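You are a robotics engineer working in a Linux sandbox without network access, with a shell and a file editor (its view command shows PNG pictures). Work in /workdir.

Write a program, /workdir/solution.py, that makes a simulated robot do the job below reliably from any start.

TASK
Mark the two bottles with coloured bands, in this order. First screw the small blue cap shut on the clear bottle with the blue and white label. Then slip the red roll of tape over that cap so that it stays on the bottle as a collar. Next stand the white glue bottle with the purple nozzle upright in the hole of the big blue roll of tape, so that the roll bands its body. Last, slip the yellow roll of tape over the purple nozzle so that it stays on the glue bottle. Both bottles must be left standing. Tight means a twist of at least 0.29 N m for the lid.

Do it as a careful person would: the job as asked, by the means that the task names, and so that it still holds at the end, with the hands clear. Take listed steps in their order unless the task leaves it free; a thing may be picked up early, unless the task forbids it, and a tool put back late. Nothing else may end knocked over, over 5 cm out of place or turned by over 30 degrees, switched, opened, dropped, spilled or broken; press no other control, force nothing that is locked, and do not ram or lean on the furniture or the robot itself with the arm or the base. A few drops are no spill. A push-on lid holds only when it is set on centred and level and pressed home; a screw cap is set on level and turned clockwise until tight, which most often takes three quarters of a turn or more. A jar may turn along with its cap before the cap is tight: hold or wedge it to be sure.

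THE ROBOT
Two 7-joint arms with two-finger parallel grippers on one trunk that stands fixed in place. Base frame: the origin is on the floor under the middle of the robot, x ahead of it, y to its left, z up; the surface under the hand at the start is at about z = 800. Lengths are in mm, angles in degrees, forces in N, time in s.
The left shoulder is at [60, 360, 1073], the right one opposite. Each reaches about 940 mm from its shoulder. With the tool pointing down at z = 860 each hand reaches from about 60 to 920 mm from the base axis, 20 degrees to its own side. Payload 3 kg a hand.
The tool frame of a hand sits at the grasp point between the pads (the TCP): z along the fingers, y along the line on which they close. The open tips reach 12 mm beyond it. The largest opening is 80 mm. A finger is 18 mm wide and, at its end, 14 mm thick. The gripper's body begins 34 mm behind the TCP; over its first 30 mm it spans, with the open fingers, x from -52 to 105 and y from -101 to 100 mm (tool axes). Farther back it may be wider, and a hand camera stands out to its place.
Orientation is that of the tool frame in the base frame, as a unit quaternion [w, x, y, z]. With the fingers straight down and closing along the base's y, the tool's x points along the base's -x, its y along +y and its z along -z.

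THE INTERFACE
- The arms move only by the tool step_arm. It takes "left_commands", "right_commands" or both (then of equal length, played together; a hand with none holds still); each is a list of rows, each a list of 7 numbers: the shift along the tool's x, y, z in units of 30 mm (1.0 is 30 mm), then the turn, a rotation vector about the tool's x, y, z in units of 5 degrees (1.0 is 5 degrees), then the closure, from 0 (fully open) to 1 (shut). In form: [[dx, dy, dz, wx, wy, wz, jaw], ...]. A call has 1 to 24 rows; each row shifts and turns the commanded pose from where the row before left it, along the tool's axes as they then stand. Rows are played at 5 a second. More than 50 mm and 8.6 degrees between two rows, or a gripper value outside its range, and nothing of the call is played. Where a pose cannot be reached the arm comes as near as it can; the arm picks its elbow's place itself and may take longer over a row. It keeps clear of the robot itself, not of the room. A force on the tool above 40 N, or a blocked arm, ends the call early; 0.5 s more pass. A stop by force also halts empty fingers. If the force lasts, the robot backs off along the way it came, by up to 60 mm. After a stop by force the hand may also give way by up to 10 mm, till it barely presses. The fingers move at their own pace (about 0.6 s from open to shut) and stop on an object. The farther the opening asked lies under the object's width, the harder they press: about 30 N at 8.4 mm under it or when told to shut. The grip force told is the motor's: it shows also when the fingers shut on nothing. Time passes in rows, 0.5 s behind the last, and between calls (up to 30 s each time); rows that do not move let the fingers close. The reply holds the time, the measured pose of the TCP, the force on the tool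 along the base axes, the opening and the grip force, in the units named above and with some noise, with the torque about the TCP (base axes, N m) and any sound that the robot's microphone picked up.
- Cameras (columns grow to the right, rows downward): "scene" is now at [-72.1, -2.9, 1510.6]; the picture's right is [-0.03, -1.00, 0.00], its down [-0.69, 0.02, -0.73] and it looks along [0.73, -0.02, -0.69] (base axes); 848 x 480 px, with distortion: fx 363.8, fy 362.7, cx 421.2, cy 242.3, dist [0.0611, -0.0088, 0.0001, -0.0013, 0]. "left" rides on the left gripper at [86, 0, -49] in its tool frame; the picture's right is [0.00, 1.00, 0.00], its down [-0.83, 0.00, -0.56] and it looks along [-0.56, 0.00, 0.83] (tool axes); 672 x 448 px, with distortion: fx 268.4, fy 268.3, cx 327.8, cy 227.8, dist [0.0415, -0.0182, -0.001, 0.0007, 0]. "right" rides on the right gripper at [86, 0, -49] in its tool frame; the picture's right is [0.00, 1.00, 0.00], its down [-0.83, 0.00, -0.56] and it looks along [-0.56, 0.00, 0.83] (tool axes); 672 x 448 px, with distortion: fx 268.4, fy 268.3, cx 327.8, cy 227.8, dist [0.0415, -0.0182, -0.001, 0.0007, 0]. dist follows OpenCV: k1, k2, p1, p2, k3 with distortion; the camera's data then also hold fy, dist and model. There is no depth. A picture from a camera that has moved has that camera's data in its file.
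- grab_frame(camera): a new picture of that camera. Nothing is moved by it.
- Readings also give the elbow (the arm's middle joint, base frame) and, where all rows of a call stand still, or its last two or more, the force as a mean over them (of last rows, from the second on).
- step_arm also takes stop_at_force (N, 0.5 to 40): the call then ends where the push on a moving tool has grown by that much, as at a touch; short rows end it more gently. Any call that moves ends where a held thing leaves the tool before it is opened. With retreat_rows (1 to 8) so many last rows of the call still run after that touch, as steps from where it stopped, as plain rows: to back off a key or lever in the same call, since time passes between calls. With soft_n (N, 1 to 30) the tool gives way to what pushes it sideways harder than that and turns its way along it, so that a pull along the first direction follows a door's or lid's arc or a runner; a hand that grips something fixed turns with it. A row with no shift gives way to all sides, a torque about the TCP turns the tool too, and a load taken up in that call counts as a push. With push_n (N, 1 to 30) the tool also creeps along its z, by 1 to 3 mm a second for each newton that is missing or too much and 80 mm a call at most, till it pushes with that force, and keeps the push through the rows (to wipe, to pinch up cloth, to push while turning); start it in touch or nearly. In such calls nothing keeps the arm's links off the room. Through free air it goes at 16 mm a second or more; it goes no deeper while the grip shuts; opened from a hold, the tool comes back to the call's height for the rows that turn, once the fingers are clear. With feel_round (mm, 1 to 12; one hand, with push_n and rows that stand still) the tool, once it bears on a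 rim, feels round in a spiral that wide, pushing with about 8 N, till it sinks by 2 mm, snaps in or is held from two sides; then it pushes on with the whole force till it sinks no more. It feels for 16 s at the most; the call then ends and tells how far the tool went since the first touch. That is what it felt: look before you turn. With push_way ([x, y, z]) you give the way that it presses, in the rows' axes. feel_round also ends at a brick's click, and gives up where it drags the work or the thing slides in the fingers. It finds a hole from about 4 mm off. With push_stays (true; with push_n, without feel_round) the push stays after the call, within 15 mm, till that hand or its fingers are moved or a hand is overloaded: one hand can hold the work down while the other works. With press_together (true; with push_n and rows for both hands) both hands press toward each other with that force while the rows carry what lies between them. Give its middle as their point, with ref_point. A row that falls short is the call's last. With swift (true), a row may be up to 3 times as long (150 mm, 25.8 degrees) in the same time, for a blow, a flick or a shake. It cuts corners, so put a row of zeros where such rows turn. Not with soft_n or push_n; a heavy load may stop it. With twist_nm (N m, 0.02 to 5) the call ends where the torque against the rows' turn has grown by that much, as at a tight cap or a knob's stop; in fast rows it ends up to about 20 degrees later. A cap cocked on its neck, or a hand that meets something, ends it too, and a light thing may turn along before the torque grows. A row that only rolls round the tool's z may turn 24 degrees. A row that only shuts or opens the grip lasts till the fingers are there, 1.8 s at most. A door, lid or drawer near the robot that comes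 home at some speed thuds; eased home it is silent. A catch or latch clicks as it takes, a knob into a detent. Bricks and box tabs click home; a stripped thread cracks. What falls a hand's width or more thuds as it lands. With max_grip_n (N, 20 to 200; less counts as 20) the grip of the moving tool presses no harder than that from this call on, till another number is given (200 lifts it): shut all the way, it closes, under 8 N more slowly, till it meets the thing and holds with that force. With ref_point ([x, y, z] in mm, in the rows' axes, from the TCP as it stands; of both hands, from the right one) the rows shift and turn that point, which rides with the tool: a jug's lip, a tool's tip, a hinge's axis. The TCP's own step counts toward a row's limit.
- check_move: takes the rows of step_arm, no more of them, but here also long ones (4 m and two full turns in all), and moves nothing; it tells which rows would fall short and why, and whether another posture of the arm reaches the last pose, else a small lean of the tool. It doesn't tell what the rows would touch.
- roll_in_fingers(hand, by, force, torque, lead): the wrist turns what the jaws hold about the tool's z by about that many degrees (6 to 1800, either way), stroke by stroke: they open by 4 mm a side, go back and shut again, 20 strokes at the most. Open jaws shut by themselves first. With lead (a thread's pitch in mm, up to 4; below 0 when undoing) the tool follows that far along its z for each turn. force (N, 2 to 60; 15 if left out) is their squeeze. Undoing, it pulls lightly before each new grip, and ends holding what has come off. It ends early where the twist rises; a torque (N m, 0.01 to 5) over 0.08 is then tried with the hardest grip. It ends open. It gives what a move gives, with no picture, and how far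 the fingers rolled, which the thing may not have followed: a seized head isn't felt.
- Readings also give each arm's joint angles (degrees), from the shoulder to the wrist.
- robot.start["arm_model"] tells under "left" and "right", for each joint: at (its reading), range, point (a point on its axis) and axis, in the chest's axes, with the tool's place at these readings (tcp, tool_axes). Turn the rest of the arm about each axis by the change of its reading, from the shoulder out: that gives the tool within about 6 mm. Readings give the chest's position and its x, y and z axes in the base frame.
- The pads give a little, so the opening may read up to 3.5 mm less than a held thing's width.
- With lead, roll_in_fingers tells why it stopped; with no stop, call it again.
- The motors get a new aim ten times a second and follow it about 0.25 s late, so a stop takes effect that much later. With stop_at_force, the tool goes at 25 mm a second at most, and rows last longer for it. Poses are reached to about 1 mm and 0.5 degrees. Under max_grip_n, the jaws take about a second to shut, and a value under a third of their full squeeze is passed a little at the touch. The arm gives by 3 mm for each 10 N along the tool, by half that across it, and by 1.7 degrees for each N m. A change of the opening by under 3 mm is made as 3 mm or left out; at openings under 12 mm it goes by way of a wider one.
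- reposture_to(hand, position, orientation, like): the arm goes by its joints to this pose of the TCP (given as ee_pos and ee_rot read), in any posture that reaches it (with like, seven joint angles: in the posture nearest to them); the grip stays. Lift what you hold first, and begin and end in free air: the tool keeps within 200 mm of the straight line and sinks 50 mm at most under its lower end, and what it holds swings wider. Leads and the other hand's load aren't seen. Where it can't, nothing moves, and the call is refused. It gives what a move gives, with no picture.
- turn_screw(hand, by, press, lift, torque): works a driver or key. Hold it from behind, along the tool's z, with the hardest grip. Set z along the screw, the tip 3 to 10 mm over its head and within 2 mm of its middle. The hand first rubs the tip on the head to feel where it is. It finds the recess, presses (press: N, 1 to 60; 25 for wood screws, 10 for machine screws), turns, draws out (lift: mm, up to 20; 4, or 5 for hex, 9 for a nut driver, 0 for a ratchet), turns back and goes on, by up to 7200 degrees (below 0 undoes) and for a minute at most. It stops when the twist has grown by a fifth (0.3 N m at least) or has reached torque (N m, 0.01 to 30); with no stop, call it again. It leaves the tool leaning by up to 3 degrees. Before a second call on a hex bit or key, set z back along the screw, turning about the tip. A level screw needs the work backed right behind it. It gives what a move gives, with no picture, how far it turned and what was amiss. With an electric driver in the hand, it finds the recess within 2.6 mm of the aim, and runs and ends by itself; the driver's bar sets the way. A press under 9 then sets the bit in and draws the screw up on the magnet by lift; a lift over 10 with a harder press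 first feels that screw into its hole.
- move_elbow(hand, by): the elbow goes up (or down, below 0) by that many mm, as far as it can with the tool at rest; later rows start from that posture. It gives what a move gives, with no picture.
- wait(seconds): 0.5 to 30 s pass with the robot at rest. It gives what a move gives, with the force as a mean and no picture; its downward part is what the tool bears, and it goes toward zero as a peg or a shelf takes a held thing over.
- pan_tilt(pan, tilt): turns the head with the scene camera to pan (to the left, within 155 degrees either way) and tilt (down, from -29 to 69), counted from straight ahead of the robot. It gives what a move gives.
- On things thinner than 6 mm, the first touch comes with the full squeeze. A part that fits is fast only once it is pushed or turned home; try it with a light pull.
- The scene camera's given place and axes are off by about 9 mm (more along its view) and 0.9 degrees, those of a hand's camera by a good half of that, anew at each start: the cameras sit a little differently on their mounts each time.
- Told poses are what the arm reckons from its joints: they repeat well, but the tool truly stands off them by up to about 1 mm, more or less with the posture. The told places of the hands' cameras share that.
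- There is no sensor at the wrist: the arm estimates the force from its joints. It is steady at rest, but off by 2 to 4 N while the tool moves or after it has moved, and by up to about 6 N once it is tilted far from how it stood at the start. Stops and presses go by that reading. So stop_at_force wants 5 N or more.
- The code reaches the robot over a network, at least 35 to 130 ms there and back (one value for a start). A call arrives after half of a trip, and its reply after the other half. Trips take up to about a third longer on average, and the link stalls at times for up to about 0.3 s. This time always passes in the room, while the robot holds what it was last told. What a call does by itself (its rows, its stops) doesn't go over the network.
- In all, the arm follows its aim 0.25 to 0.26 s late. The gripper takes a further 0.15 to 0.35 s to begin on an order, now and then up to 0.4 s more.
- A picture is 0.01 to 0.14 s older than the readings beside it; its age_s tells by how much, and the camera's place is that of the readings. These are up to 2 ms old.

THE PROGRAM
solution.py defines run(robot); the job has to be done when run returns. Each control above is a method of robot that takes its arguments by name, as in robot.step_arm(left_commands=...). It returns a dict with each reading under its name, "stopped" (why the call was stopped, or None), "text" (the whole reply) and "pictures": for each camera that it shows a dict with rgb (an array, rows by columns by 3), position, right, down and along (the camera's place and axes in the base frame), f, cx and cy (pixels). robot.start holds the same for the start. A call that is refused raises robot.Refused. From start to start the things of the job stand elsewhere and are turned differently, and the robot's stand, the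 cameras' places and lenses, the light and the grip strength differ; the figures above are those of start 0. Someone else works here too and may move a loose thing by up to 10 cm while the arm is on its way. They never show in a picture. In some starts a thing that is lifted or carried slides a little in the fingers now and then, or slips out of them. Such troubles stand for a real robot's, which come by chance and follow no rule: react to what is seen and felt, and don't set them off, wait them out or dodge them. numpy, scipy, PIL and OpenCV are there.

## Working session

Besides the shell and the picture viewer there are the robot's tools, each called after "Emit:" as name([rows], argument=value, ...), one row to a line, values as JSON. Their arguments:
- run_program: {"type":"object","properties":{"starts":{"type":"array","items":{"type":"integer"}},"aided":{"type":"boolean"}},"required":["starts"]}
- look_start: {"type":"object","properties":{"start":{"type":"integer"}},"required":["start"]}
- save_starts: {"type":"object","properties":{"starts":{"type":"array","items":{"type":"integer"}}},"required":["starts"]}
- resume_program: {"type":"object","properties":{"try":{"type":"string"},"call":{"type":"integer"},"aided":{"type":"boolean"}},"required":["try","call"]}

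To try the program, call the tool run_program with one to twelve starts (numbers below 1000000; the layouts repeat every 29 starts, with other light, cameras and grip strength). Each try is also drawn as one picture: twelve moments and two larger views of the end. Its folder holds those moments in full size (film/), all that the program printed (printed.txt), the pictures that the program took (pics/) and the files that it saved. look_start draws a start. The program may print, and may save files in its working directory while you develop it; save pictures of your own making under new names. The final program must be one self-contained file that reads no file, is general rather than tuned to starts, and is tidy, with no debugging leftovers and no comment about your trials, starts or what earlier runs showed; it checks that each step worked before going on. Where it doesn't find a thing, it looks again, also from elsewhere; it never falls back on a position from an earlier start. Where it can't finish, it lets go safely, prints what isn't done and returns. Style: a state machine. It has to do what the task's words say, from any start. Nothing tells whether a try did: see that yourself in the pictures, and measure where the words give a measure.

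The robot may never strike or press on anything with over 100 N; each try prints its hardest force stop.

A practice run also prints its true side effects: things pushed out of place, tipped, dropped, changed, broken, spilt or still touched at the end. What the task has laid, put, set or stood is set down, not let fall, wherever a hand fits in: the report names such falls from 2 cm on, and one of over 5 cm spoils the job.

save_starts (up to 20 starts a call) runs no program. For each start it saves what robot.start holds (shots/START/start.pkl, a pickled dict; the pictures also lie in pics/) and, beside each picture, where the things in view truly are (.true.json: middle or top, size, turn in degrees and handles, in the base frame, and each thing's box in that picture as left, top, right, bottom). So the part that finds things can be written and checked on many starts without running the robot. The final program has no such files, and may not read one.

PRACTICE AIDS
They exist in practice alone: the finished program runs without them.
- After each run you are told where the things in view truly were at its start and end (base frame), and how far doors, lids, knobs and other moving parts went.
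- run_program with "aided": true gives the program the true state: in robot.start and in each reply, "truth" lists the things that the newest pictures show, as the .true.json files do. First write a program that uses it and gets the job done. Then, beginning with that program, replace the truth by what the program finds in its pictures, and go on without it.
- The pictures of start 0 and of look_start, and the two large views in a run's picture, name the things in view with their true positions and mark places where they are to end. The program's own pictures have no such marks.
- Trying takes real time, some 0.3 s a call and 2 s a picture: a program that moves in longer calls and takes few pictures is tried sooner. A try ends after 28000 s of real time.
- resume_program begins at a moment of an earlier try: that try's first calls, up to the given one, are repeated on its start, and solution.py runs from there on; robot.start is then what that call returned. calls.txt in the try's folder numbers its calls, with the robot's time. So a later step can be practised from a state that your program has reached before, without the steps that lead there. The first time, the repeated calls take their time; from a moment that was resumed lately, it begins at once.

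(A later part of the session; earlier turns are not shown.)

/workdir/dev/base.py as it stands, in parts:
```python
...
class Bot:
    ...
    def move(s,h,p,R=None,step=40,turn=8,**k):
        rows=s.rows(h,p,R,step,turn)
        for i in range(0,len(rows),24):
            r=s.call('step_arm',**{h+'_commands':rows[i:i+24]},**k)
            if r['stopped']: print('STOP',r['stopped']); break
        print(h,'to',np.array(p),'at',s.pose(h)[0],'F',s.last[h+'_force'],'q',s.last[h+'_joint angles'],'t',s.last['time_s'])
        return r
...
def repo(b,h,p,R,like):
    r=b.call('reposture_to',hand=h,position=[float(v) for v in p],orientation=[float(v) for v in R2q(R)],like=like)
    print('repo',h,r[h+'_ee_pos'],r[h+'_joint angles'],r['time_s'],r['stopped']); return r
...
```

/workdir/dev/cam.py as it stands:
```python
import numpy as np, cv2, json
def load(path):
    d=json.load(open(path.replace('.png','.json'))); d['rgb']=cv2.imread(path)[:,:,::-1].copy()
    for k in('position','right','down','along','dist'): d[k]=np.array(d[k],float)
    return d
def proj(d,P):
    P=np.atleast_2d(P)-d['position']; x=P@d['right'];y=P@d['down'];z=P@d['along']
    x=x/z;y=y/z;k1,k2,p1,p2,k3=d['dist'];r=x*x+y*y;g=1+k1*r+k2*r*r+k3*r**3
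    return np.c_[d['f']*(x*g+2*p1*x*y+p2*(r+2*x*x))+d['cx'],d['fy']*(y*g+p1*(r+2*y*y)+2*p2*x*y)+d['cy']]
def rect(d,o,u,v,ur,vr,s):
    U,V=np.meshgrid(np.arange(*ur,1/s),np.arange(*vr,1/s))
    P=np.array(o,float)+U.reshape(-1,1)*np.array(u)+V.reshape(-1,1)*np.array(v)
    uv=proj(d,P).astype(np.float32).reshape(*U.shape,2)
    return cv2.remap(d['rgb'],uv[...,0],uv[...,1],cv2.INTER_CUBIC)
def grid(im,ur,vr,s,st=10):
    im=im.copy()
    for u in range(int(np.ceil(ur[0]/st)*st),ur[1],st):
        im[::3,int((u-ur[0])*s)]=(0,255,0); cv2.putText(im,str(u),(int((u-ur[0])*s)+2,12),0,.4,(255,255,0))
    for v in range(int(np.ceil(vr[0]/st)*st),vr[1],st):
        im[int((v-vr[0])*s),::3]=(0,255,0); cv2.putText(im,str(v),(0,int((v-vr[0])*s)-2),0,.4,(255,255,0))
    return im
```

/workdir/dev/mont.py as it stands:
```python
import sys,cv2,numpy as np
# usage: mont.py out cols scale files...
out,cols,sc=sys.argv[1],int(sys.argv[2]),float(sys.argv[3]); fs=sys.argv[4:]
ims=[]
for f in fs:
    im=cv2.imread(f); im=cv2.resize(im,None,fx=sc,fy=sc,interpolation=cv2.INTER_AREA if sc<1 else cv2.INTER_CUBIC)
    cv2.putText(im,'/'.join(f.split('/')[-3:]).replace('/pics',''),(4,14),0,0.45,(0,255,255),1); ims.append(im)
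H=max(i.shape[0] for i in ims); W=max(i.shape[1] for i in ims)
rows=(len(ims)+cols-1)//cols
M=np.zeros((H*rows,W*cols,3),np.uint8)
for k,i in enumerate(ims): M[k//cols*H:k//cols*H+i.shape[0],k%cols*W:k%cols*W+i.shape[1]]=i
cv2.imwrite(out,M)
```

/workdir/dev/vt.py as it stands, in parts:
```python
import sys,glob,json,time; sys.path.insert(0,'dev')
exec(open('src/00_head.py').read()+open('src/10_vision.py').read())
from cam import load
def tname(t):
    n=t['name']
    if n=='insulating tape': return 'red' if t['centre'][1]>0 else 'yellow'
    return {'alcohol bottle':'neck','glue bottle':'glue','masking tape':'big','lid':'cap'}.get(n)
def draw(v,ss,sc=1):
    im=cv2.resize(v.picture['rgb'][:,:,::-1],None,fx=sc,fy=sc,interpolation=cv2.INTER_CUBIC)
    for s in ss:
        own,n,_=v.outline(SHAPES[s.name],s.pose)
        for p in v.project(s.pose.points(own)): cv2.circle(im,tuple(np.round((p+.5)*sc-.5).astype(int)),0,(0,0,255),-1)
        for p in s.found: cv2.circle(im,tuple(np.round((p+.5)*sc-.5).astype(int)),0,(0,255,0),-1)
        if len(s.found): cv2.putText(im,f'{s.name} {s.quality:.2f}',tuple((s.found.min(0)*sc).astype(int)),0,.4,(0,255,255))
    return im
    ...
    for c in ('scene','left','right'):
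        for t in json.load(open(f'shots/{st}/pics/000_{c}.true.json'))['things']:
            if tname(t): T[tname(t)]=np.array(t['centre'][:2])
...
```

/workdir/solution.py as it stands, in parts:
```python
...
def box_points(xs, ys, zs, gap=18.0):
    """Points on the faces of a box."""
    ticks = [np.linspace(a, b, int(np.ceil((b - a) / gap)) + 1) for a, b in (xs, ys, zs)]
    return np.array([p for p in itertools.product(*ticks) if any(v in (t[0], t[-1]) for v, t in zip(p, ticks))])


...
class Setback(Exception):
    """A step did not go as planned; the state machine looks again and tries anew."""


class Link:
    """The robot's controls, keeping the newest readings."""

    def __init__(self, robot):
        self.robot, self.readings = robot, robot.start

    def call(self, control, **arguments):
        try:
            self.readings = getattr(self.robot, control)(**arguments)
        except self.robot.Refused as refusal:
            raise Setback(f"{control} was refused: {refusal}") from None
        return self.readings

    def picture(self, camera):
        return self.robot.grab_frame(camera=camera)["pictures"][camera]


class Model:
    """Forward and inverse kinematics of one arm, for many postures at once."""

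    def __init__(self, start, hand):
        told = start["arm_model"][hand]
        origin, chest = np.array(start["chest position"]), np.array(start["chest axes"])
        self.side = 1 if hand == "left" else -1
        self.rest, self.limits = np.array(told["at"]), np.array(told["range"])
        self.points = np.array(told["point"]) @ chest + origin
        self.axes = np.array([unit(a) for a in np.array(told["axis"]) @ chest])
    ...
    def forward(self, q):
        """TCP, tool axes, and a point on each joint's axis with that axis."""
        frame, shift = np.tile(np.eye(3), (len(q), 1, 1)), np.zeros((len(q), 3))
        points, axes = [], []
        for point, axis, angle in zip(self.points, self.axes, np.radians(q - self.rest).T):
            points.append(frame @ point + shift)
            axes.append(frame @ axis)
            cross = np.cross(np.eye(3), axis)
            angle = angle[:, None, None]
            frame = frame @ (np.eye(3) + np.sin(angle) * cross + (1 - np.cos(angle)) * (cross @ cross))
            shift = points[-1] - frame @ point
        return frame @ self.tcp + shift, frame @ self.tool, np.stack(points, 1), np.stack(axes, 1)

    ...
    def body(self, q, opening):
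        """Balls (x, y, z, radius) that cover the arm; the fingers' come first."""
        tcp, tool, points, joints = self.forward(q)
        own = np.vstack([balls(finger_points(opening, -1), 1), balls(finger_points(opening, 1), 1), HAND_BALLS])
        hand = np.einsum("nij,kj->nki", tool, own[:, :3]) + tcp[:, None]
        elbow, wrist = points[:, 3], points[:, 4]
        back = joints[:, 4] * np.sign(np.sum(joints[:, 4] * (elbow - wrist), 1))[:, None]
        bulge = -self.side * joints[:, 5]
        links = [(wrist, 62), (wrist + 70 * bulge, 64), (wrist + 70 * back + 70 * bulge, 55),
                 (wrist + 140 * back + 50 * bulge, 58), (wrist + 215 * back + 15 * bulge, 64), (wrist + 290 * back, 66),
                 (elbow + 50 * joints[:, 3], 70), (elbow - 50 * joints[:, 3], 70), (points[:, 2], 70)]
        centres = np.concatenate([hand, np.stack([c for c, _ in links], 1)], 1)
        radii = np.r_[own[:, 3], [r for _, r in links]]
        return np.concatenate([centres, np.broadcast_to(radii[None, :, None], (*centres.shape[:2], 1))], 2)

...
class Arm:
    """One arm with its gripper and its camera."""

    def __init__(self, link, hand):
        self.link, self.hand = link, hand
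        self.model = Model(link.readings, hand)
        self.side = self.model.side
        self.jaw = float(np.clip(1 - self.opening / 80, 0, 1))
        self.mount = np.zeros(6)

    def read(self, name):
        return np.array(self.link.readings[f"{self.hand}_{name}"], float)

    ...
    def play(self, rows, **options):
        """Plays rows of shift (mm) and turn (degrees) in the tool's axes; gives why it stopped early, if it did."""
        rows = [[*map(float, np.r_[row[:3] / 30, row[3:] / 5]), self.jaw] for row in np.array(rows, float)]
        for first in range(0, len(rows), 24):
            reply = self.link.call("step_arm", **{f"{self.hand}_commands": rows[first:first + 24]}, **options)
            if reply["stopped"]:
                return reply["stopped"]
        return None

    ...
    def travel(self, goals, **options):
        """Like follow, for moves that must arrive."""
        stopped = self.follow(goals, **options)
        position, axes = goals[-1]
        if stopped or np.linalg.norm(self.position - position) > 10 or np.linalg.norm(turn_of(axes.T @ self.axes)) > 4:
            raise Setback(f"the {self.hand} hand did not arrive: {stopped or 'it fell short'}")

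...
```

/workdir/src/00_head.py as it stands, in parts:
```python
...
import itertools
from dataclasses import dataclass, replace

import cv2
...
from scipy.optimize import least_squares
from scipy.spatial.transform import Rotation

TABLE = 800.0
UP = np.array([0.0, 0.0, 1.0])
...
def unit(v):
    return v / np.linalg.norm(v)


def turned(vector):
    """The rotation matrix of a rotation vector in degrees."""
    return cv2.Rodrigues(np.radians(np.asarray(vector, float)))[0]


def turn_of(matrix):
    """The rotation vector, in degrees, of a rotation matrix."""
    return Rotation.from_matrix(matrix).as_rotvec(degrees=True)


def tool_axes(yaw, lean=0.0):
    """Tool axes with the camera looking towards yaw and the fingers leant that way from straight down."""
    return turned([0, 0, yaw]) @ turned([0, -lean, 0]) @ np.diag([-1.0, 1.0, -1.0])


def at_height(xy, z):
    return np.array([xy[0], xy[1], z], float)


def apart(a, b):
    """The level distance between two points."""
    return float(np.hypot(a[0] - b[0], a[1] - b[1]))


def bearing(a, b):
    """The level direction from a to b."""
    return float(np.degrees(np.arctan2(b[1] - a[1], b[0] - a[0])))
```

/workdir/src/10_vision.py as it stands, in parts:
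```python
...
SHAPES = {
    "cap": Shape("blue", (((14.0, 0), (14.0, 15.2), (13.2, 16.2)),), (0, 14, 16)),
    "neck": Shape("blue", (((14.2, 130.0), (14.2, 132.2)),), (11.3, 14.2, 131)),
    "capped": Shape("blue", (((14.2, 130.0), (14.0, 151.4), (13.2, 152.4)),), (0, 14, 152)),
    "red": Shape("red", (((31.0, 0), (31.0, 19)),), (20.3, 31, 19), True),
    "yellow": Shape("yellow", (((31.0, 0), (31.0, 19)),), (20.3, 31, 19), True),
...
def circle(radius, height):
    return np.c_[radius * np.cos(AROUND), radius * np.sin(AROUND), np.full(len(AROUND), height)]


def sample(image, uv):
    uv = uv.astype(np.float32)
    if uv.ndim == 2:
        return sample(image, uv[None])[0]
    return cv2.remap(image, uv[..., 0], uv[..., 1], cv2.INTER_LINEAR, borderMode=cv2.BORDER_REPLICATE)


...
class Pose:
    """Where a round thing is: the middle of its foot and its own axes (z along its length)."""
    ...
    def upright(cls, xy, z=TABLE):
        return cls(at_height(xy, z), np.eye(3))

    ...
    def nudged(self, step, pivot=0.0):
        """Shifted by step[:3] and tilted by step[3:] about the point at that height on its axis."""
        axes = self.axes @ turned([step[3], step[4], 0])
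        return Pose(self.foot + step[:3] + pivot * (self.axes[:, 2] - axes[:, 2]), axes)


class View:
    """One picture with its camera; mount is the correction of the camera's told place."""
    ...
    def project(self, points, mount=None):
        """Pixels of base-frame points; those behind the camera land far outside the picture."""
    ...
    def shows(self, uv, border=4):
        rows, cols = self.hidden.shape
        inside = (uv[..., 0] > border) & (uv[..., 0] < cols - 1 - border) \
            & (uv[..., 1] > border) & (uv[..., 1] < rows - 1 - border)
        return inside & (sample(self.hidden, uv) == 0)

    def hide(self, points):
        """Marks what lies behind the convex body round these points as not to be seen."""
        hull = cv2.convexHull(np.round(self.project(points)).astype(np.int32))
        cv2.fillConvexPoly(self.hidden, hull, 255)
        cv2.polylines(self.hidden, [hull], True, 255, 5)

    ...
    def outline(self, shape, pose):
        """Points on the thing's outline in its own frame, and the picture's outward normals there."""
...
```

View /workdir/start0/pics/000_scene.png

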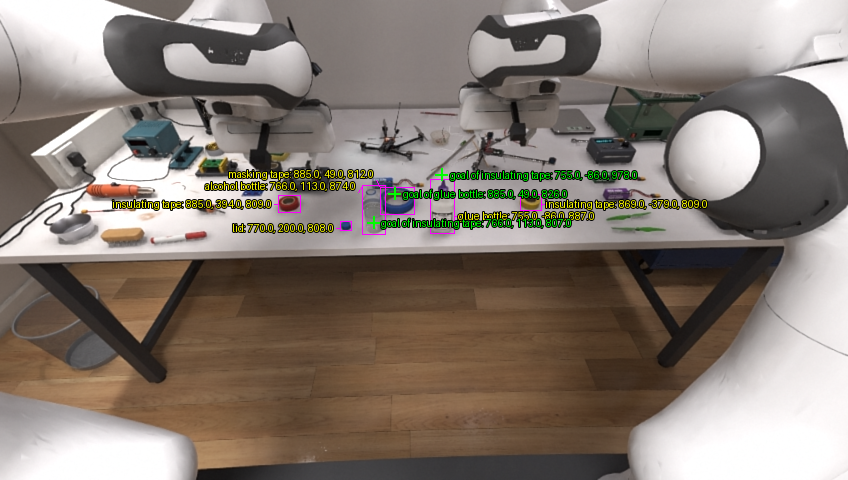

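```bash
cd /workdir && ls runs/009_start3 runs/009_start3/pics | head -40; head -30 runs/009_start3/calls.txt; cat runs/009_start3/printed.txt | head -30; python3 -c "
import pickle
s=pickle.load(open('shots/0/start.pkl','rb')); print(s.keys()); print(s['arm_model']['left']['range'], s['arm_model']['right']['range'])
o,t=pickle.load(open('runs/009_start3/survey.pkl','rb')); print(t[:3])
"; cat dev/m2.py | head -70
```

```text
runs/009_start3:
calls.txt
film
film.png
pics
printed.txt
solution.py
survey.pkl

runs/009_start3/pics:
000_left.json
000_left.png
000_right.json
000_right.png
000_scene.json
000_scene.png
005_left.json
005_left.png
007_left.json
007_left.png
010_left.json
010_left.png
012_left.json
012_left.png
015_left.json
015_left.png
017_left.json
017_left.png
021_right.json
021_right.png
023_right.json
023_right.png
026_right.json
026_right.png
029_right.json
029_right.png
031_right.json
031_right.png
034_right.json
034_right.png
1 2.4 s step_arm
2 4.2 s step_arm
3 6.3 s step_arm
4 6.4 s grab_frame
5 9.0 s step_arm
6 9.1 s grab_frame
7 12.2 s step_arm
8 12.2 s grab_frame
9 16.0 s step_arm
10 16.1 s grab_frame
11 19.8 s step_arm
12 19.9 s grab_frame
13 22.3 s step_arm
14 22.4 s grab_frame
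15 25.8 s step_arm
16 27.9 s step_arm
17 28.0 s grab_frame
18 30.6 s step_arm
19 30.7 s grab_frame
20 33.7 s step_arm
21 33.8 s grab_frame
22 39.2 s step_arm
23 39.3 s grab_frame
24 41.9 s step_arm
25 41.9 s grab_frame
26 44.3 s step_arm
27 44.4 s grab_frame
28 47.6 s step_arm
[ 449.6  420.5 1200. ] [  2.8 -30.4  -9.1 129.2  -4.6  80.8  -4.3]
[ 449.7 -420.2 1200.1] [ -0.6 -30.2  -6.4 129.3  -3.3  80.7  -5.6]
left [ 600.  330. 1130.] [ 0.6 -0.7  0.2] [ 7.3  6.5 -4.6 99.2  1.1 89.2  2.6] [-2.  6.  5. 99.  0. 89.  3.] [ True] 6.3
left [ 690.  470. 1050.] [ 0.4  0.8 -0.6] [ -3.5  18.8  -4.6  96.1  -8.4  68.4 -69.7] [ -9.  19.   1.  96. -11.  69. -68.] [ True] 9.0
left [ 770.  260. 1030.] [ 0.2 -0.2 -0.1] [  -2.2   33.4   13.9   77.8   -8.2   69.6 -137.8] [   5.   33.    4.   78.   -2.   70. -141.] [ True] 12.2
left [ 730.   40. 1030.] [-0.5  6.4 -0.6] [ 27.6  63.5   0.   22.7  -8.3 106.2 -36.3] [ 29.  59.  -4.  31.  -4. 102. -34.] [False] 16.0
left [ 660.   60. 1080.] [-0.1 -1.  -0.6] [ 33.1  28.2 -10.8  76.8  10.4  83.7  31.5] [21. 28.  6. 77.  3. 83. 35.] [ True] 19.8
left [ 700.  130. 1030.] [ 0.2 -0.2  0.8] [ 37.1  26.8 -21.2  89.2  10.5  66.1  83.6] [16. 25.  4. 90. -2. 65. 91.] [ True] 22.3
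[ 449.2  419.5 1199.5] [ 30.4 -35.9 -29.6 128.9 -17.   83.3   7.7]
right [ 600. -330. 1130.] [-0.5  0.1  0. ] [ 3.9  6.3 -1.  99.6  0.9 89.1  2.9] [-2.  6.  5. 99.  0. 89.  3.] [ True] 27.9
right [ 690. -470. 1050.] [-0.2 -0.2 -0.9] [ -6.3  18.7  -1.3  96.3  -9.7  68.3 -68.7] [ -9.  19.   1.  96. -11.  69. -68.] [ True] 30.6
right [ 770. -260. 1030.] [ 0.  -0.2  0.4] [  -4.3   33.9   16.7   77.4   -9.9   70.3 -136.8] [   5.   33.    4.   78.   -2.   70. -141.] [ True] 33.7
right [ 730.  -40. 1030.] [-2.4 -0.8  2. ] [ 40.1  66.7 -51.   25.5  36.3 107.  -41.7] [ 29.  59.  -4.  31.  -5. 102. -34.] [False] 39.2
right [ 660.  -60. 1080.] [ 0.3 -0.7  0.5] [ 66.4  44.7 -64.9  74.3  42.4  94.1  15.3] [21. 28.  6. 77.  3. 83. 35.] [ True] 41.9
right [ 700. -130. 1030.] [ 0.1  0.7 -0.2] [ 71.6  53.3 -76.1  86.6  51.9  80.8  62.6] [16. 25.  4. 90. -2. 65. 91.] [ True] 44.3
[ 450.3 -421.2 1200.2] [ 118.6   40.7 -141.8  127.8   24.1   86.8  -32.1]
dict_keys(['stopped', 'text', 'time_s', 'left_ee_pos', 'left_ee_rot', 'left_force', 'left_ft_torque', 'left_gripper_width', 'left_grip_force', 'left_joint angles', 'left_elbow', 'right_ee_pos', 'right_ee_rot', 'right_force', 'right_ft_torque', 'right_gripper_width', 'right_grip_force', 'right_joint angles', 'right_elbow', 'chest position', 'chest axes', 'head pan, tilt', 'pictures', 'arm_model'])
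[[-164.0, 164.0], [-99.0, 99.0], [-164.0, 164.0], [6.0, 174.0], [-164.0, 164.0], [-33.0, 179.0], [-209.0, 119.0]] [[-164.0, 164.0], [-99.0, 99.0], [-164.0, 164.0], [6.0, 174.0], [-164.0, 164.0], [-33.0, 179.0], [-209.0, 119.0]]
[{'name': 'alcohol bottle', 'centre': [799.0, 101.0, 874.0], 'size': [56.0, 56.0, 148.0], 'yaw': -144.0, 'tilt': 0, 'foot_top_z': [800.0, 948.0]}, {'name': 'insulating tape', 'centre': [771.0, 198.0, 809.0], 'size': [62.0, 62.0, 19.0], 'yaw': -161.0, 'tilt': 0, 'foot_top_z': [800.0, 819.0]}, {'name': 'glue bottle', 'centre': [688.0, -45.0, 887.0], 'size': [66.0, 42.0, 175.0], 'yaw': 20.0, 'tilt': 0, 'foot_top_z': [800.0, 975.0]}]
import sys; sys.path.insert(0,'dev')
from cam import *
import glob
fs=sorted(glob.glob('runs/007_start6/pics/*.png'))[3:]
L=[load(f) for f in fs]
for f,d in zip(fs,L): print(f,d['position'],d['along'])
ur=(-150,130);vr=(-300,30)
def side(d): return grid(rect(d,[600,200,1120],[1,0,0],[0,0,-1],ur,vr,2.4),ur,vr,2.4,20)
A=np.vstack([np.hstack([side(L[0]),side(L[1])]),np.hstack([side(L[2]),side(L[3])])])
cv2.imwrite('v/a.png',A[:,:,::-1])
```

```bash
cd /workdir && python3 dev/mont.py v/a.png 2 1.0 runs/009_start3/pics/00[0-5]*left.png runs/009_start3/pics/00[6]*left.png; ls runs/009_start3/pics/*.png
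```

```text
runs/009_start3/pics/000_left.png
runs/009_start3/pics/000_right.png
runs/009_start3/pics/000_scene.png
runs/009_start3/pics/005_left.png
runs/009_start3/pics/007_left.png
runs/009_start3/pics/010_left.png
runs/009_start3/pics/012_left.png
runs/009_start3/pics/015_left.png
runs/009_start3/pics/017_left.png
runs/009_start3/pics/021_right.png
runs/009_start3/pics/023_right.png
runs/009_start3/pics/026_right.png
runs/009_start3/pics/029_right.png
runs/009_start3/pics/031_right.png
runs/009_start3/pics/034_right.png[ WARN:0@0.022] global loadsave.cpp:275 findDecoder imread_('runs/009_start3/pics/00[6]*left.png'): can't open/read file: check file path/integrity
Traceback (most recent call last):
  File "/workdir/dev/mont.py", line 6, in <module>
    im=cv2.imread(f); im=cv2.resize(im,None,fx=sc,fy=sc,interpolation=cv2.INTER_AREA if sc<1 else cv2.INTER_CUBIC)
                         ~~~~~~~~~~^^^^^^^^^^^^^^^^^^^^^^^^^^^^^^^^^^^^^^^^^^^^^^^^^^^^^^^^^^^^^^^^^^^^^^^^^^^^^^^
cv2.error: OpenCV(4.12.0) /io/opencv/modules/imgproc/src/resize.cpp:4208: error: (-215:Assertion failed) !ssize.empty() in function 'resize'
```

```bash
cd /workdir && python3 dev/mont.py v/a.png 3 0.9 runs/009_start3/pics/0{05,07,10,12,15,17}_left.png; python3 dev/mont.py v/b.png 3 0.9 runs/009_start13/pics/0{2,3}*_right.png
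```

```text
(no output)
```

View /workdir/v/a.png

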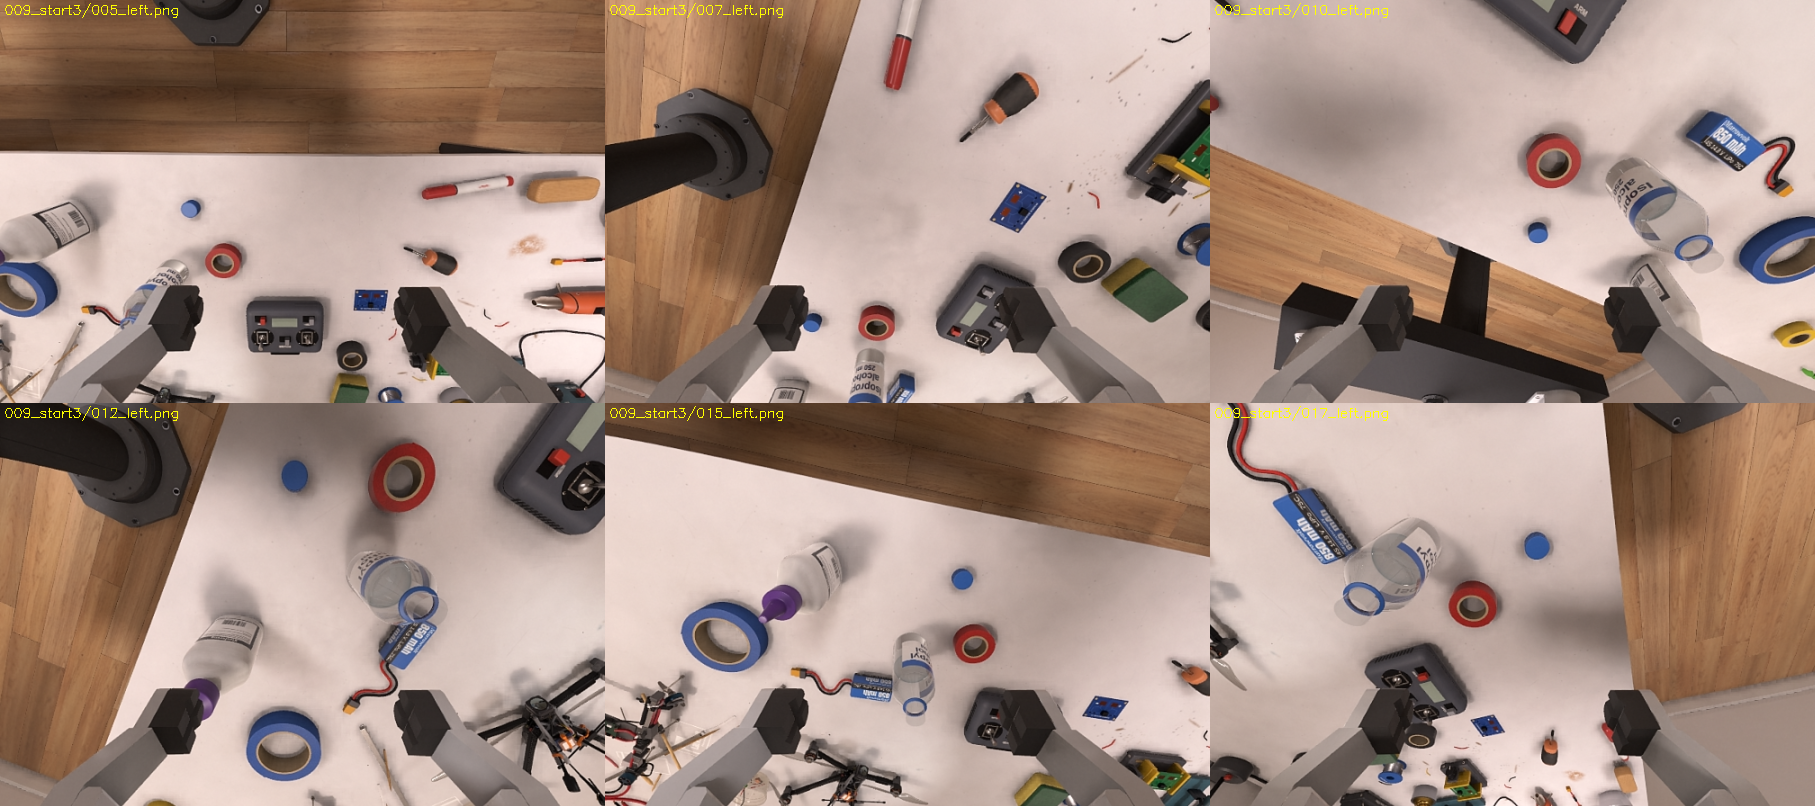

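```bash
cd /workdir && python3 - <<'EOF'
import re
s=open('src/10_vision.py').read()
s=s.replace('''        """Shifted by step[:3] and tilted by step[3:] about the point at that height on its axis."""
        axes = self.axes @ turned([step[3], step[4], 0])
        return Pose(self.foot + step[:3] + pivot * (self.axes[:, 2] - axes[:, 2]), axes)
''','''        """Shifted by step[:3] along its own axes and tilted by step[3:] about the point at that height."""
        axes = self.axes @ turned([step[3], step[4], 0])
        return Pose(self.points(step[:3]) + pivot * (self.axes[:, 2] - axes[:, 2]), axes)

    def carried(self, position, axes):
        """This pose, given in a frame at that position with those axes, in the base frame."""
        return Pose(position + axes @ self.foot, axes @ self.axes)

    def within(self, position, axes):
        """This pose in the frame at that position with those axes."""
        return Pose((self.foot - position) @ axes, axes.T @ self.axes)
''')
open('src/10_vision.py','w').write(s)
s=open('src/00_head.py').read()
s=s.replace("from dataclasses import dataclass, replace\n","from collections import Counter\nfrom dataclasses import dataclass, replace\nfrom enum import Enum\n")
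s=s.replace("from scipy.spatial.transform","from scipy.spatial.distance import cdist\nfrom scipy.spatial.transform")
s=s.replace('''def at_height(''','''def heading(yaw):
    return np.array([np.cos(np.radians(yaw)), np.sin(np.radians(yaw)), 0.0])


def at_height(''')
open('src/00_head.py','w').write(s)
EOF
cat > src/20_arm.py <<'EOF'


# ---------------------------------------------------------------------------------- moving

def box_points(xs, ys, zs, gap=22.0):
    """Points on the faces of a box."""
    ticks = [np.linspace(a, b, int(np.ceil((b - a) / gap)) + 1) for a, b in (xs, ys, zs)]
    return np.array([p for p in itertools.product(*ticks) if any(v in (t[0], t[-1]) for v, t in zip(p, ticks))])


def finger_points(opening, side):
    """Corners of one finger in the tool frame, from its tip on."""
    layers = ((11, 0, 14), (-9, 0, 15), (-24, 10, 25), (-35, 10, 25))
    return np.array([[x, side * (opening / 2 + y), z] for z, *ys in layers for y in ys for x in (-9, 9)], float)


def balls(points, radius):
    points = np.array(points, float)
    return np.c_[points, np.full(len(points), radius)]


# The gripper's body, the box on it, its camera and the last link, as balls in the tool frame.
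HAND_BALLS = np.vstack([
    balls(box_points((-19, 19), (-98, 98), (-108, -38)), 4),
    balls(box_points((-50, -28), (-15, 15), (-80, -49)), 2),
    balls([(x, y, z) for x, z in ((105, -69), (94, -53), (75, -64), (87, -80), (55, -84)) for y in (-14, 0, 14)], 3),
    balls([(0, 0, z) for z in (-150, -185, -220, -255)], 46),
    balls([(x, y, -135) for x, y in ((0, -75), (0, 75), (-18, -45), (18, -45), (-18, 45), (18, 45))], 22),
])
FINGER_BALLS = 2 * len(finger_points(0, 1))


class Setback(Exception):
    """A step did not go as planned; the state machine looks again and tries anew."""


@dataclass(frozen=True)
class Stance:
    """A pose of a hand whose fingers close level: its TCP, the way its camera faces, and its lean."""
    position: np.ndarray
    yaw: float
    lean: float = 0.0

    @property
    def axes(self):
        return tool_axes(self.yaw, self.lean)

    def shifted(self, shift):
        return replace(self, position=self.position + shift)

    def at_height(self, z):
        return replace(self, position=at_height(self.position, z))

    def sighting(self, point, rise):
        """The stance, that much above a point, from which the camera sees it past the fingers."""
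        camera = self.axes @ [86, 0, -49]
        ahead = (rise + camera[2]) * np.tan(np.radians(min(self.lean + 20, 38)))
        return replace(self, position=at_height(point - camera - ahead * heading(self.yaw), point[2] + rise))


def between(start, goals, pace, turn):
    """The stances along straight lines through the goals, at most pace mm and turn degrees apart."""
    stances = []
    for goal in goals:
        shift, yaw, lean = goal.position - start.position, goal.yaw - start.yaw, goal.lean - start.lean
        count = int(np.ceil(max(np.linalg.norm(shift) / pace, np.hypot(yaw, lean) / turn, 1e-6)))
        stances += [Stance(start.position + share * shift, start.yaw + share * yaw, start.lean + share * lean)
                    for share in np.arange(1, count + 1) / count]
        start = goal
    return stances


class Link:
    """The robot's controls, keeping the newest readings."""

    def __init__(self, robot):
        self.robot, self.readings = robot, robot.start

    def call(self, control, **arguments):
        try:
            self.readings = getattr(self.robot, control)(**arguments)
        except self.robot.Refused as refusal:
            raise Setback(f"{control} was refused: {refusal}") from None
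        return self.readings

    def picture(self, camera):
        return self.robot.grab_frame(camera=camera)["pictures"][camera]


class Model:
    """Forward and inverse kinematics of one arm, for many postures at once."""

    def __init__(self, start, hand):
        told = start["arm_model"][hand]
        origin, chest = np.array(start["chest position"]), np.array(start["chest axes"])
        self.side = 1 if hand == "left" else -1
        self.rest, self.limits = np.array(told["at"]), np.array(told["range"])
        self.points = np.array(told["point"]) @ chest + origin
        self.axes = np.array([unit(a) for a in np.array(told["axis"]) @ chest])
        self.tcp, self.tool = np.array(told["tcp"]) @ chest + origin, (np.array(told["tool_axes"]) @ chest).T
        self.shoulder = self.points[0]

    def forward(self, q):
        """TCP, tool axes, and a point on each joint's axis with that axis."""
        frame, shift = np.tile(np.eye(3), (len(q), 1, 1)), np.zeros((len(q), 3))
        points, axes = [], []
        for point, axis, angle in zip(self.points, self.axes, np.radians(q - self.rest).T):
            points.append(frame @ point + shift)
            axes.append(frame @ axis)
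            cross = np.cross(np.eye(3), axis)
            angle = angle[:, None, None]
            frame = frame @ (np.eye(3) + np.sin(angle) * cross + (1 - np.cos(angle)) * (cross @ cross))
            shift = points[-1] - frame @ point
        return frame @ self.tcp + shift, frame @ self.tool, np.stack(points, 1), np.stack(axes, 1)

    def inverse(self, stances):
        """Elbow-up postures for the stances, and the room (degrees) each leaves to a limit or a stretched arm."""
        position, axes = np.array([s.position for s in stances]), np.array([s.axes for s in stances])
        inward = [-self.side * bearing(self.shoulder, s.position) for s in stances]
        q = np.array([[i - 4, 30, 5, 95, 0, 60, i + self.side * s.yaw] for i, s in zip(inward, stances)])
        for _ in range(30):
            tcp, tool, points, joints = self.forward(q)
            miss = np.c_[(position - tcp) / 300, Rotation.from_matrix(axes @ tool.transpose(0, 2, 1)).as_rotvec()]
            slope = np.concatenate([np.cross(joints, tcp[:, None] - points) / 300, joints], 2)
            damped = slope.transpose(0, 2, 1) @ slope + 1e-3 * np.eye(6)
            step = np.degrees(slope @ np.linalg.solve(damped, miss[..., None]))[..., 0]
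            q += step * np.minimum(1, 15 / (np.abs(step).max(1) + 1e-9))[:, None]
        room = np.minimum(np.minimum(q - self.limits[:, 0], self.limits[:, 1] - q).min(1) - 7, q[:, 3] - 44)
        return q, np.where(np.abs(miss).max(1) < 0.003, room, -99)

    def body(self, q, opening):
        """Balls (x, y, z, radius) that cover the arm; the fingers' come first."""
        tcp, tool, points, joints = self.forward(q)
        own = np.vstack([balls(finger_points(opening, -1), 1), balls(finger_points(opening, 1), 1), HAND_BALLS])
        hand = np.einsum("nij,kj->nki", tool, own[:, :3]) + tcp[:, None]
        elbow, wrist = points[:, 3], points[:, 4]
        back = joints[:, 4] * np.sign(np.sum(joints[:, 4] * (elbow - wrist), 1))[:, None]
        bulge = -self.side * joints[:, 5]
        links = [(wrist, 62), (wrist + 70 * bulge, 64), (wrist + 70 * back + 70 * bulge, 55),
                 (wrist + 140 * back + 50 * bulge, 58), (wrist + 215 * back + 15 * bulge, 64), (wrist + 290 * back, 66),
                 (elbow + 50 * joints[:, 3], 70), (elbow - 50 * joints[:, 3], 70), (points[:, 2], 70)]
        centres = np.concatenate([hand, np.stack([c for c, _ in links], 1)], 1)
        radii = np.r_[own[:, 3], [r for _, r in links]]
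        return np.concatenate([centres, np.broadcast_to(radii[None, :, None], (*centres.shape[:2], 1))], 2)


class Arm:
    """One arm with its gripper and its camera."""

    def __init__(self, link, hand):
        self.link, self.hand = link, hand
        self.model = Model(link.readings, hand)
        self.side = self.model.side
        self.jaw = float(np.clip(1 - self.opening / 80, 0, 1))
        self.mount = np.zeros(6)
        self.load = None
        self.yaws = self.side * np.arange(-210.0, 106, 15)
        self.home = Stance(np.array([450.0, self.side * 420, 1200]), 0)

    def read(self, name):
        return np.array(self.link.readings[f"{self.hand}_{name}"], float)

    @property
    def position(self):
        return self.read("ee_pos")

    @property
    def axes(self):
        return Rotation.from_quat(np.roll(self.read("ee_rot"), -1)).as_matrix()

    @property
    def stance(self):
        _, across, along = self.axes.T
        middle = self.yaws.mean()
        yaw = (np.degrees(np.arctan2(-across[0], across[1])) - middle + 180) % 360 - 180 + middle
        return Stance(self.position, yaw, np.degrees(np.arctan2(along @ heading(yaw), -along[2])))

    @property
    def joints(self):
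        return self.read("joint angles")

    @property
    def opening(self):
        return float(self.read("gripper_width"))

    def play(self, rows, **options):
        """Plays rows of shift (mm) and turn (degrees) in the tool's axes; gives why it stopped early, if it did."""
        rows = [[*map(float, np.r_[row[:3] / 30, row[3:] / 5]), self.jaw] for row in np.array(rows, float)]
        for first in range(0, len(rows), 24):
            reply = self.link.call("step_arm", **{f"{self.hand}_commands": rows[first:first + 24]}, **options)
            if reply["stopped"]:
                return reply["stopped"]
        return None

    def follow(self, goals, pace=35.0, turn=8.0, **options):
        """Moves through the goal stances and comes to rest; gives why it stopped early, if it did."""
        poses = [(self.position, self.axes)] + [(s.position, s.axes) for s in between(self.stance, goals, pace, turn)]
        rows = [np.r_[(p1 - p0) @ a0, turn_of(a0.T @ a1)] for (p0, a0), (p1, a1) in zip(poses, poses[1:])]
        return self.play(rows + [np.zeros(6)], **options)

    def go(self, *goals, **options):
        """Like follow, for moves that must arrive."""
        stopped = self.follow(goals, **options)
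        off = np.linalg.norm(self.position - goals[-1].position), np.linalg.norm(turn_of(goals[-1].axes.T @ self.axes))
        if stopped or off[0] > 8 or off[1] > 3:
            raise Setback(f"the {self.hand} hand did not arrive: {stopped or 'it fell short'}")

    def trim(self, goal):
        """Takes out what is left of the error after a move."""
        for _ in range(2):
            if np.linalg.norm(self.position - goal.position) > 0.45:
                self.go(goal)

    def reposture(self, goal):
        """Goes by the joints to a stance high above the bench, in the posture that the model expects."""
        like = self.model.inverse([goal])[0][0]
        quaternion = np.roll(Rotation.from_matrix(goal.axes).as_quat(), 1)
        self.link.call("reposture_to", hand=self.hand, position=goal.position.tolist(),
                       orientation=quaternion.tolist(), like=like.tolist())

    def set_jaws(self, opening):
        self.jaw = float(np.clip(1 - opening / 80, 0, 1))
        self.play([np.zeros(6)] * 3)

    def look(self):
        view = View(self.link.picture(self.hand), self.mount)
        for side in (-1, 1):
            corners = finger_points(self.opening, side) @ self.axes.T + self.position
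            view.hide(corners[:8])
            view.hide(corners[4:])
        return view
EOF
cat > src/30_bench.py <<'EOF'


# ---------------------------------------------------------------------------------- planning

@dataclass(frozen=True)
class Thing:
    label: str
    solids: tuple           # stacked cylinders (radius, bottom, top) that cover it
    width: float            # between the pads
    grip: float             # the height of the TCP over its foot
    mark: float             # the height of what the camera aims at

    @property
    def radius(self):
        return self.solids[0][0]

    @property
    def height(self):
        return self.solids[-1][2]

    @property
    def points(self):
        return np.vstack([circle(r, z)[::5] for r, *ends in self.solids for z in np.linspace(*ends, 3)])


THINGS = {
    "cap": Thing("blue cap", ((14, 0, 16),), 28, 16, 16),
    "bottle": Thing("clear bottle", ((28, 0, 108), (22, 108, 120), (14.5, 120, 153)), 56, 93, 140),
    "red": Thing("red roll", ((31, 0, 19),), 62, 16, 19),
    "yellow": Thing("yellow roll", ((31, 0, 19),), 62, 16, 19),
    "big": Thing("big blue roll", ((56, 0, 25),), 18, 22, 25),
    "glue": Thing("glue bottle", ((34, 0, 105), (24, 105, 120), (14, 120, 152), (6, 152, 175)), 27.5, 147, 150),
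}
CLEAR = TABLE + 235         # a TCP at this height is above all things
CLUTTER_TOP = TABLE + 60
LEANS = (0, -15, 15, -30, 30, -45, 45)


class Bench:
    """Where the things are, and where the bench is bare."""
    CELL = 5.0
    CORNER = np.array([400.0, -800.0])

    def __init__(self):
        self.poses = {}
        self.free = np.full((160, 320), 99.0, np.float32)

    def chart(self, views):
        """Works out, for each spot, how far the nearest clutter or edge is."""
        cells = np.indices(self.free.shape).transpose(1, 2, 0) * self.CELL + self.CORNER
        points = np.dstack([cells, np.full(self.free.shape, TABLE)])
        shown, bare = np.zeros(self.free.shape), np.zeros(self.free.shape)
        for view in views:
            for name in self.poses:
                view.hide(self.poses[name].points(THINGS[name].points * 1.1))
            uv = view.project(points)
            rgb = sample(view.rgb, uv)
            steep = ((view.position[2] - TABLE) / np.linalg.norm(points - view.position, axis=2)) ** 4
            shown += steep * view.shows(uv)
            bare += steep * view.shows(uv) * (rgb.min(2) > 0.42) * (rgb.min(2) > 0.8 * rgb.max(2))
        taken = cv2.morphologyEx(np.uint8(bare < 0.4 * shown), cv2.MORPH_OPEN, np.ones((2, 2), np.uint8))
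        self.free = cv2.distanceTransform(1 - taken, cv2.DIST_L2, 5) * self.CELL

    def clutter_gap(self, cover):
        """How far balls stay from the clutter; what lies before the bench's edge is no clutter."""
        cells = (cover[..., :2] - self.CORNER) / self.CELL
        level = sample(self.free, cells[..., ::-1])
        behind_edge = cells[..., 0] > np.median(np.argmax(self.free > 15, axis=0)) + 6
        return np.where(behind_edge, np.maximum(level, cover[..., 2] - CLUTTER_TOP) - cover[..., 3], 99)

    def gap(self, cover, names):
        """How far balls stay from the things named."""
        gap = np.full(cover.shape[:-1], 99.0)
        for name in names:
            pose = self.poses[name]
            own = (cover[..., :3] - pose.foot) @ pose.axes
            level = np.hypot(own[..., 0], own[..., 1])
            for radius, bottom, top in THINGS[name].solids:
                out, over = level - radius, np.maximum(bottom - own[..., 2], own[..., 2] - top)
                apart_by = np.hypot(np.maximum(out, 0), np.maximum(over, 0)) + np.minimum(np.maximum(out, over), 0)
                gap = np.minimum(gap, apart_by - cover[..., 3])
        return gap

    def rate(self, arm, stances, opening, near=(), load=None):
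        """A mark for each stance, below 0 where it can't be taken; the hand may come close to the things in near."""
        q, room = arm.model.inverse(stances)
        cover = arm.model.body(q, opening)
        others = [name for name in self.poses if name not in near and not (load and name == load.name)]
        gap = self.gap(cover, others).min(1)
        if load:
            own = load.pose.points(THINGS[load.name].points)
            gap = np.minimum(gap, self.gap(np.array([balls(own @ s.axes.T + s.position, 0) for s in stances]), others).min(1))
        over_bench = cover[..., 2] - cover[..., 3] - TABLE
        possible = (room > 0) & (gap > 5) & (over_bench[:, :FINGER_BALLS].min(1) > 0.5) \
            & (over_bench[:, FINGER_BALLS:].min(1) > 4) & (self.gap(cover[:, FINGER_BALLS:], near).min(1) > 1)
        mark = 1.5 * np.minimum(gap, 30) + 2 * np.clip(self.clutter_gap(cover).min(1), 0, 10) + 0.8 * np.minimum(room, 15)
        return np.where(possible, mark, -np.inf)

    def choose(self, arm, point, lean, opening, visit, near=(), load=None):
        """The best stance at a point, and its mark; visit gives the stances that have to go with one."""
        sites = [Stance(point, yaw, lean) for yaw in arm.yaws]
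        marks = self.rate(arm, [s for site in sites for s in visit(site)], opening, near, load).reshape(len(sites), -1)
        marks = marks.min(1) - 0.03 * np.abs(arm.yaws - bearing(arm.model.shoulder, point) + arm.side * 30)
        return sites[np.argmax(marks)], marks.max()

    def route(self, arm, goal, near=(), heights=(CLEAR,)):
        """Stances that lead up, across and down to a goal, as low and as straight as is safe."""
        start = arm.stance
        middle = (start.position + goal.position) / 2
        aside = np.cross(UP, heading(bearing(start.position, goal.position)))
        inward = heading(bearing(middle, arm.model.shoulder))
        for height in heights:
            first, last = (s.at_height(max(height, s.position[2])) for s in (start, goal))
            ways = [[first, last, goal]]
            for shift in (60 * aside, -60 * aside, 120 * aside, -120 * aside, 90 * inward, 180 * inward):
                spot = at_height(middle + shift, max(first.position[2], last.position[2]))
                ways.append([first, replace(first, position=spot), replace(last, position=spot), last, goal])
            for way in ways:
                if self.rate(arm, between(start, way, 20, 15), arm.opening, near, arm.load).min() > -np.inf:
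                    return way
        raise Setback(f"there is no free way for the {arm.hand} hand")
EOF
cat > dev/lib.py <<'EOF'
import sys,glob,json,time,pickle; sys.path.insert(0,'dev')
exec(''.join(open(f).read() for f in sorted(glob.glob('src/*.py'))))
from cam import load
np.set_printoptions(precision=1,suppress=True,linewidth=190)
def tname(t):
    n=t['name']
    if n=='insulating tape': return 'red' if t['centre'][1]>0 else 'yellow'
    return {'alcohol bottle':'bottle','glue bottle':'glue','masking tape':'big','lid':'cap'}.get(n)
def layout(st):
    T={}
    for c in ('scene','left','right'):
        for t in json.load(open(f'shots/{st}/pics/000_{c}.true.json'))['things']:
            if tname(t): T[tname(t)]=np.array(t['centre'][:2])
    T.setdefault('cap',np.array([770,150.]))
    return T
class Fake:
    def __init__(s,st): s.start=pickle.load(open(f'shots/{st}/start.pkl','rb'))
def draw(v,ss,sc=1):
    im=cv2.resize(v.picture['rgb'][:,:,::-1],None,fx=sc,fy=sc,interpolation=cv2.INTER_CUBIC)
    for s in ss:
        own,n,_=v.outline(SHAPES[s.name],s.pose)
        for p in v.project(s.pose.points(own)): cv2.circle(im,tuple(np.round((p+.5)*sc-.5).astype(int)),0,(0,0,255),-1)
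        for p in s.found: cv2.circle(im,tuple(np.round((p+.5)*sc-.5).astype(int)),0,(0,255,0),-1)
        if len(s.found): cv2.putText(im,f'{s.name} {s.quality:.2f}',tuple((s.found.min(0)*sc).astype(int)),0,.4,(0,255,255))
    return im
EOF
cat > dev/t1.py <<'EOF'
from lib import *
out,truth=pickle.load(open('runs/009_start3/survey.pkl','rb'))
b=Bench(); b.poses={n:Pose.upright(xy) for n,xy in layout(3).items()}
V=[]
for h,p,hid in out: v=View(p,np.zeros(6)); v.hidden=hid; V.append(v)
t=time.time(); b.chart(V); print(time.time()-t, np.median(np.argmax(b.free > 15, axis=0))*5+400)
im=cv2.applyColorMap(np.uint8(np.clip(b.free*5,0,255)),cv2.COLORMAP_VIRIDIS)
im=cv2.resize(im,None,fx=4,fy=4,interpolation=0)
for n,p in b.poses.items(): cv2.circle(im,tuple(((p.foot[:2]-b.CORNER)/5*4).astype(int)[::-1]),int(THINGS[n].radius*.8),(0,0,255))
cv2.imwrite('v/a.png',im[::-1,::-1])
link=Link(Fake(3)); arm=Arm(link,'left')
for lean,z in((75,893),(60,885),(-75,855),(-60,860)):
  S=[Stance(np.array([750,60,z]),y,lean) for y in arm.yaws]; q,room=arm.model.inverse(S)
  print(lean,[(int(s.yaw),int(r)) for s,r in zip(S,room) if r>-20])
  print(q[room>0][::2].round())
EOF
python3 dev/t1.py
```

```text
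0.15595793724060059 605.0
75 [(-105, 21), (-90, 33), (-75, 32), (-60, 5), (-45, -2), (0, 0), (45, -15), (60, -9)]
[[  -9.   65.   30.   66.   49.   74. -121.]
 [ -25.   60.   51.   94.   66.   32. -134.]
 [  82.   90.  -73.  108.    4.  -25.   83.]]
60 [(-120, -2), (-105, 26), (-90, 38), (-75, 38), (-60, 24), (-45, 4), (-30, -7), (-15, -6), (0, 6), (15, -9), (30, -8), (45, -6), (60, -6), (75, -17)]
[[  -5.   59.   26.   70.   42.   67. -116.]
 [ -17.   53.   44.   95.   54.   26. -116.]
 [ -24.   65.   58.  107.    9.  -22.  -67.]]
-75 [(-180, -1), (-165, 8), (-150, 31), (-135, 30), (-120, 14), (75, 18), (90, 28), (105, 25)]
[[ 82.  83. -73.  97. -59.   3. -35.]
 [ 57.  61. -29.  79. -62.  59. -51.]
 [ -8.  70.  30.  63.  48.  74.  58.]
 [-26.  67.  53.  92.  61.  30.  45.]]
-60 [(-210, -8), (-195, -7), (-180, 5), (-165, 28), (-150, 38), (-135, 37), (-120, 21), (60, -6), (75, 24), (90, 35), (105, 34)]
[[  72.   71.  -60.  105.  -13.  -21. -103.]
 [  58.   53.  -36.   92.  -61.   32.  -59.]
 [  47.   62.  -19.   66.  -46.   71.  -61.]
 [ -11.   56.   33.   84.   47.   46.   63.]]
```

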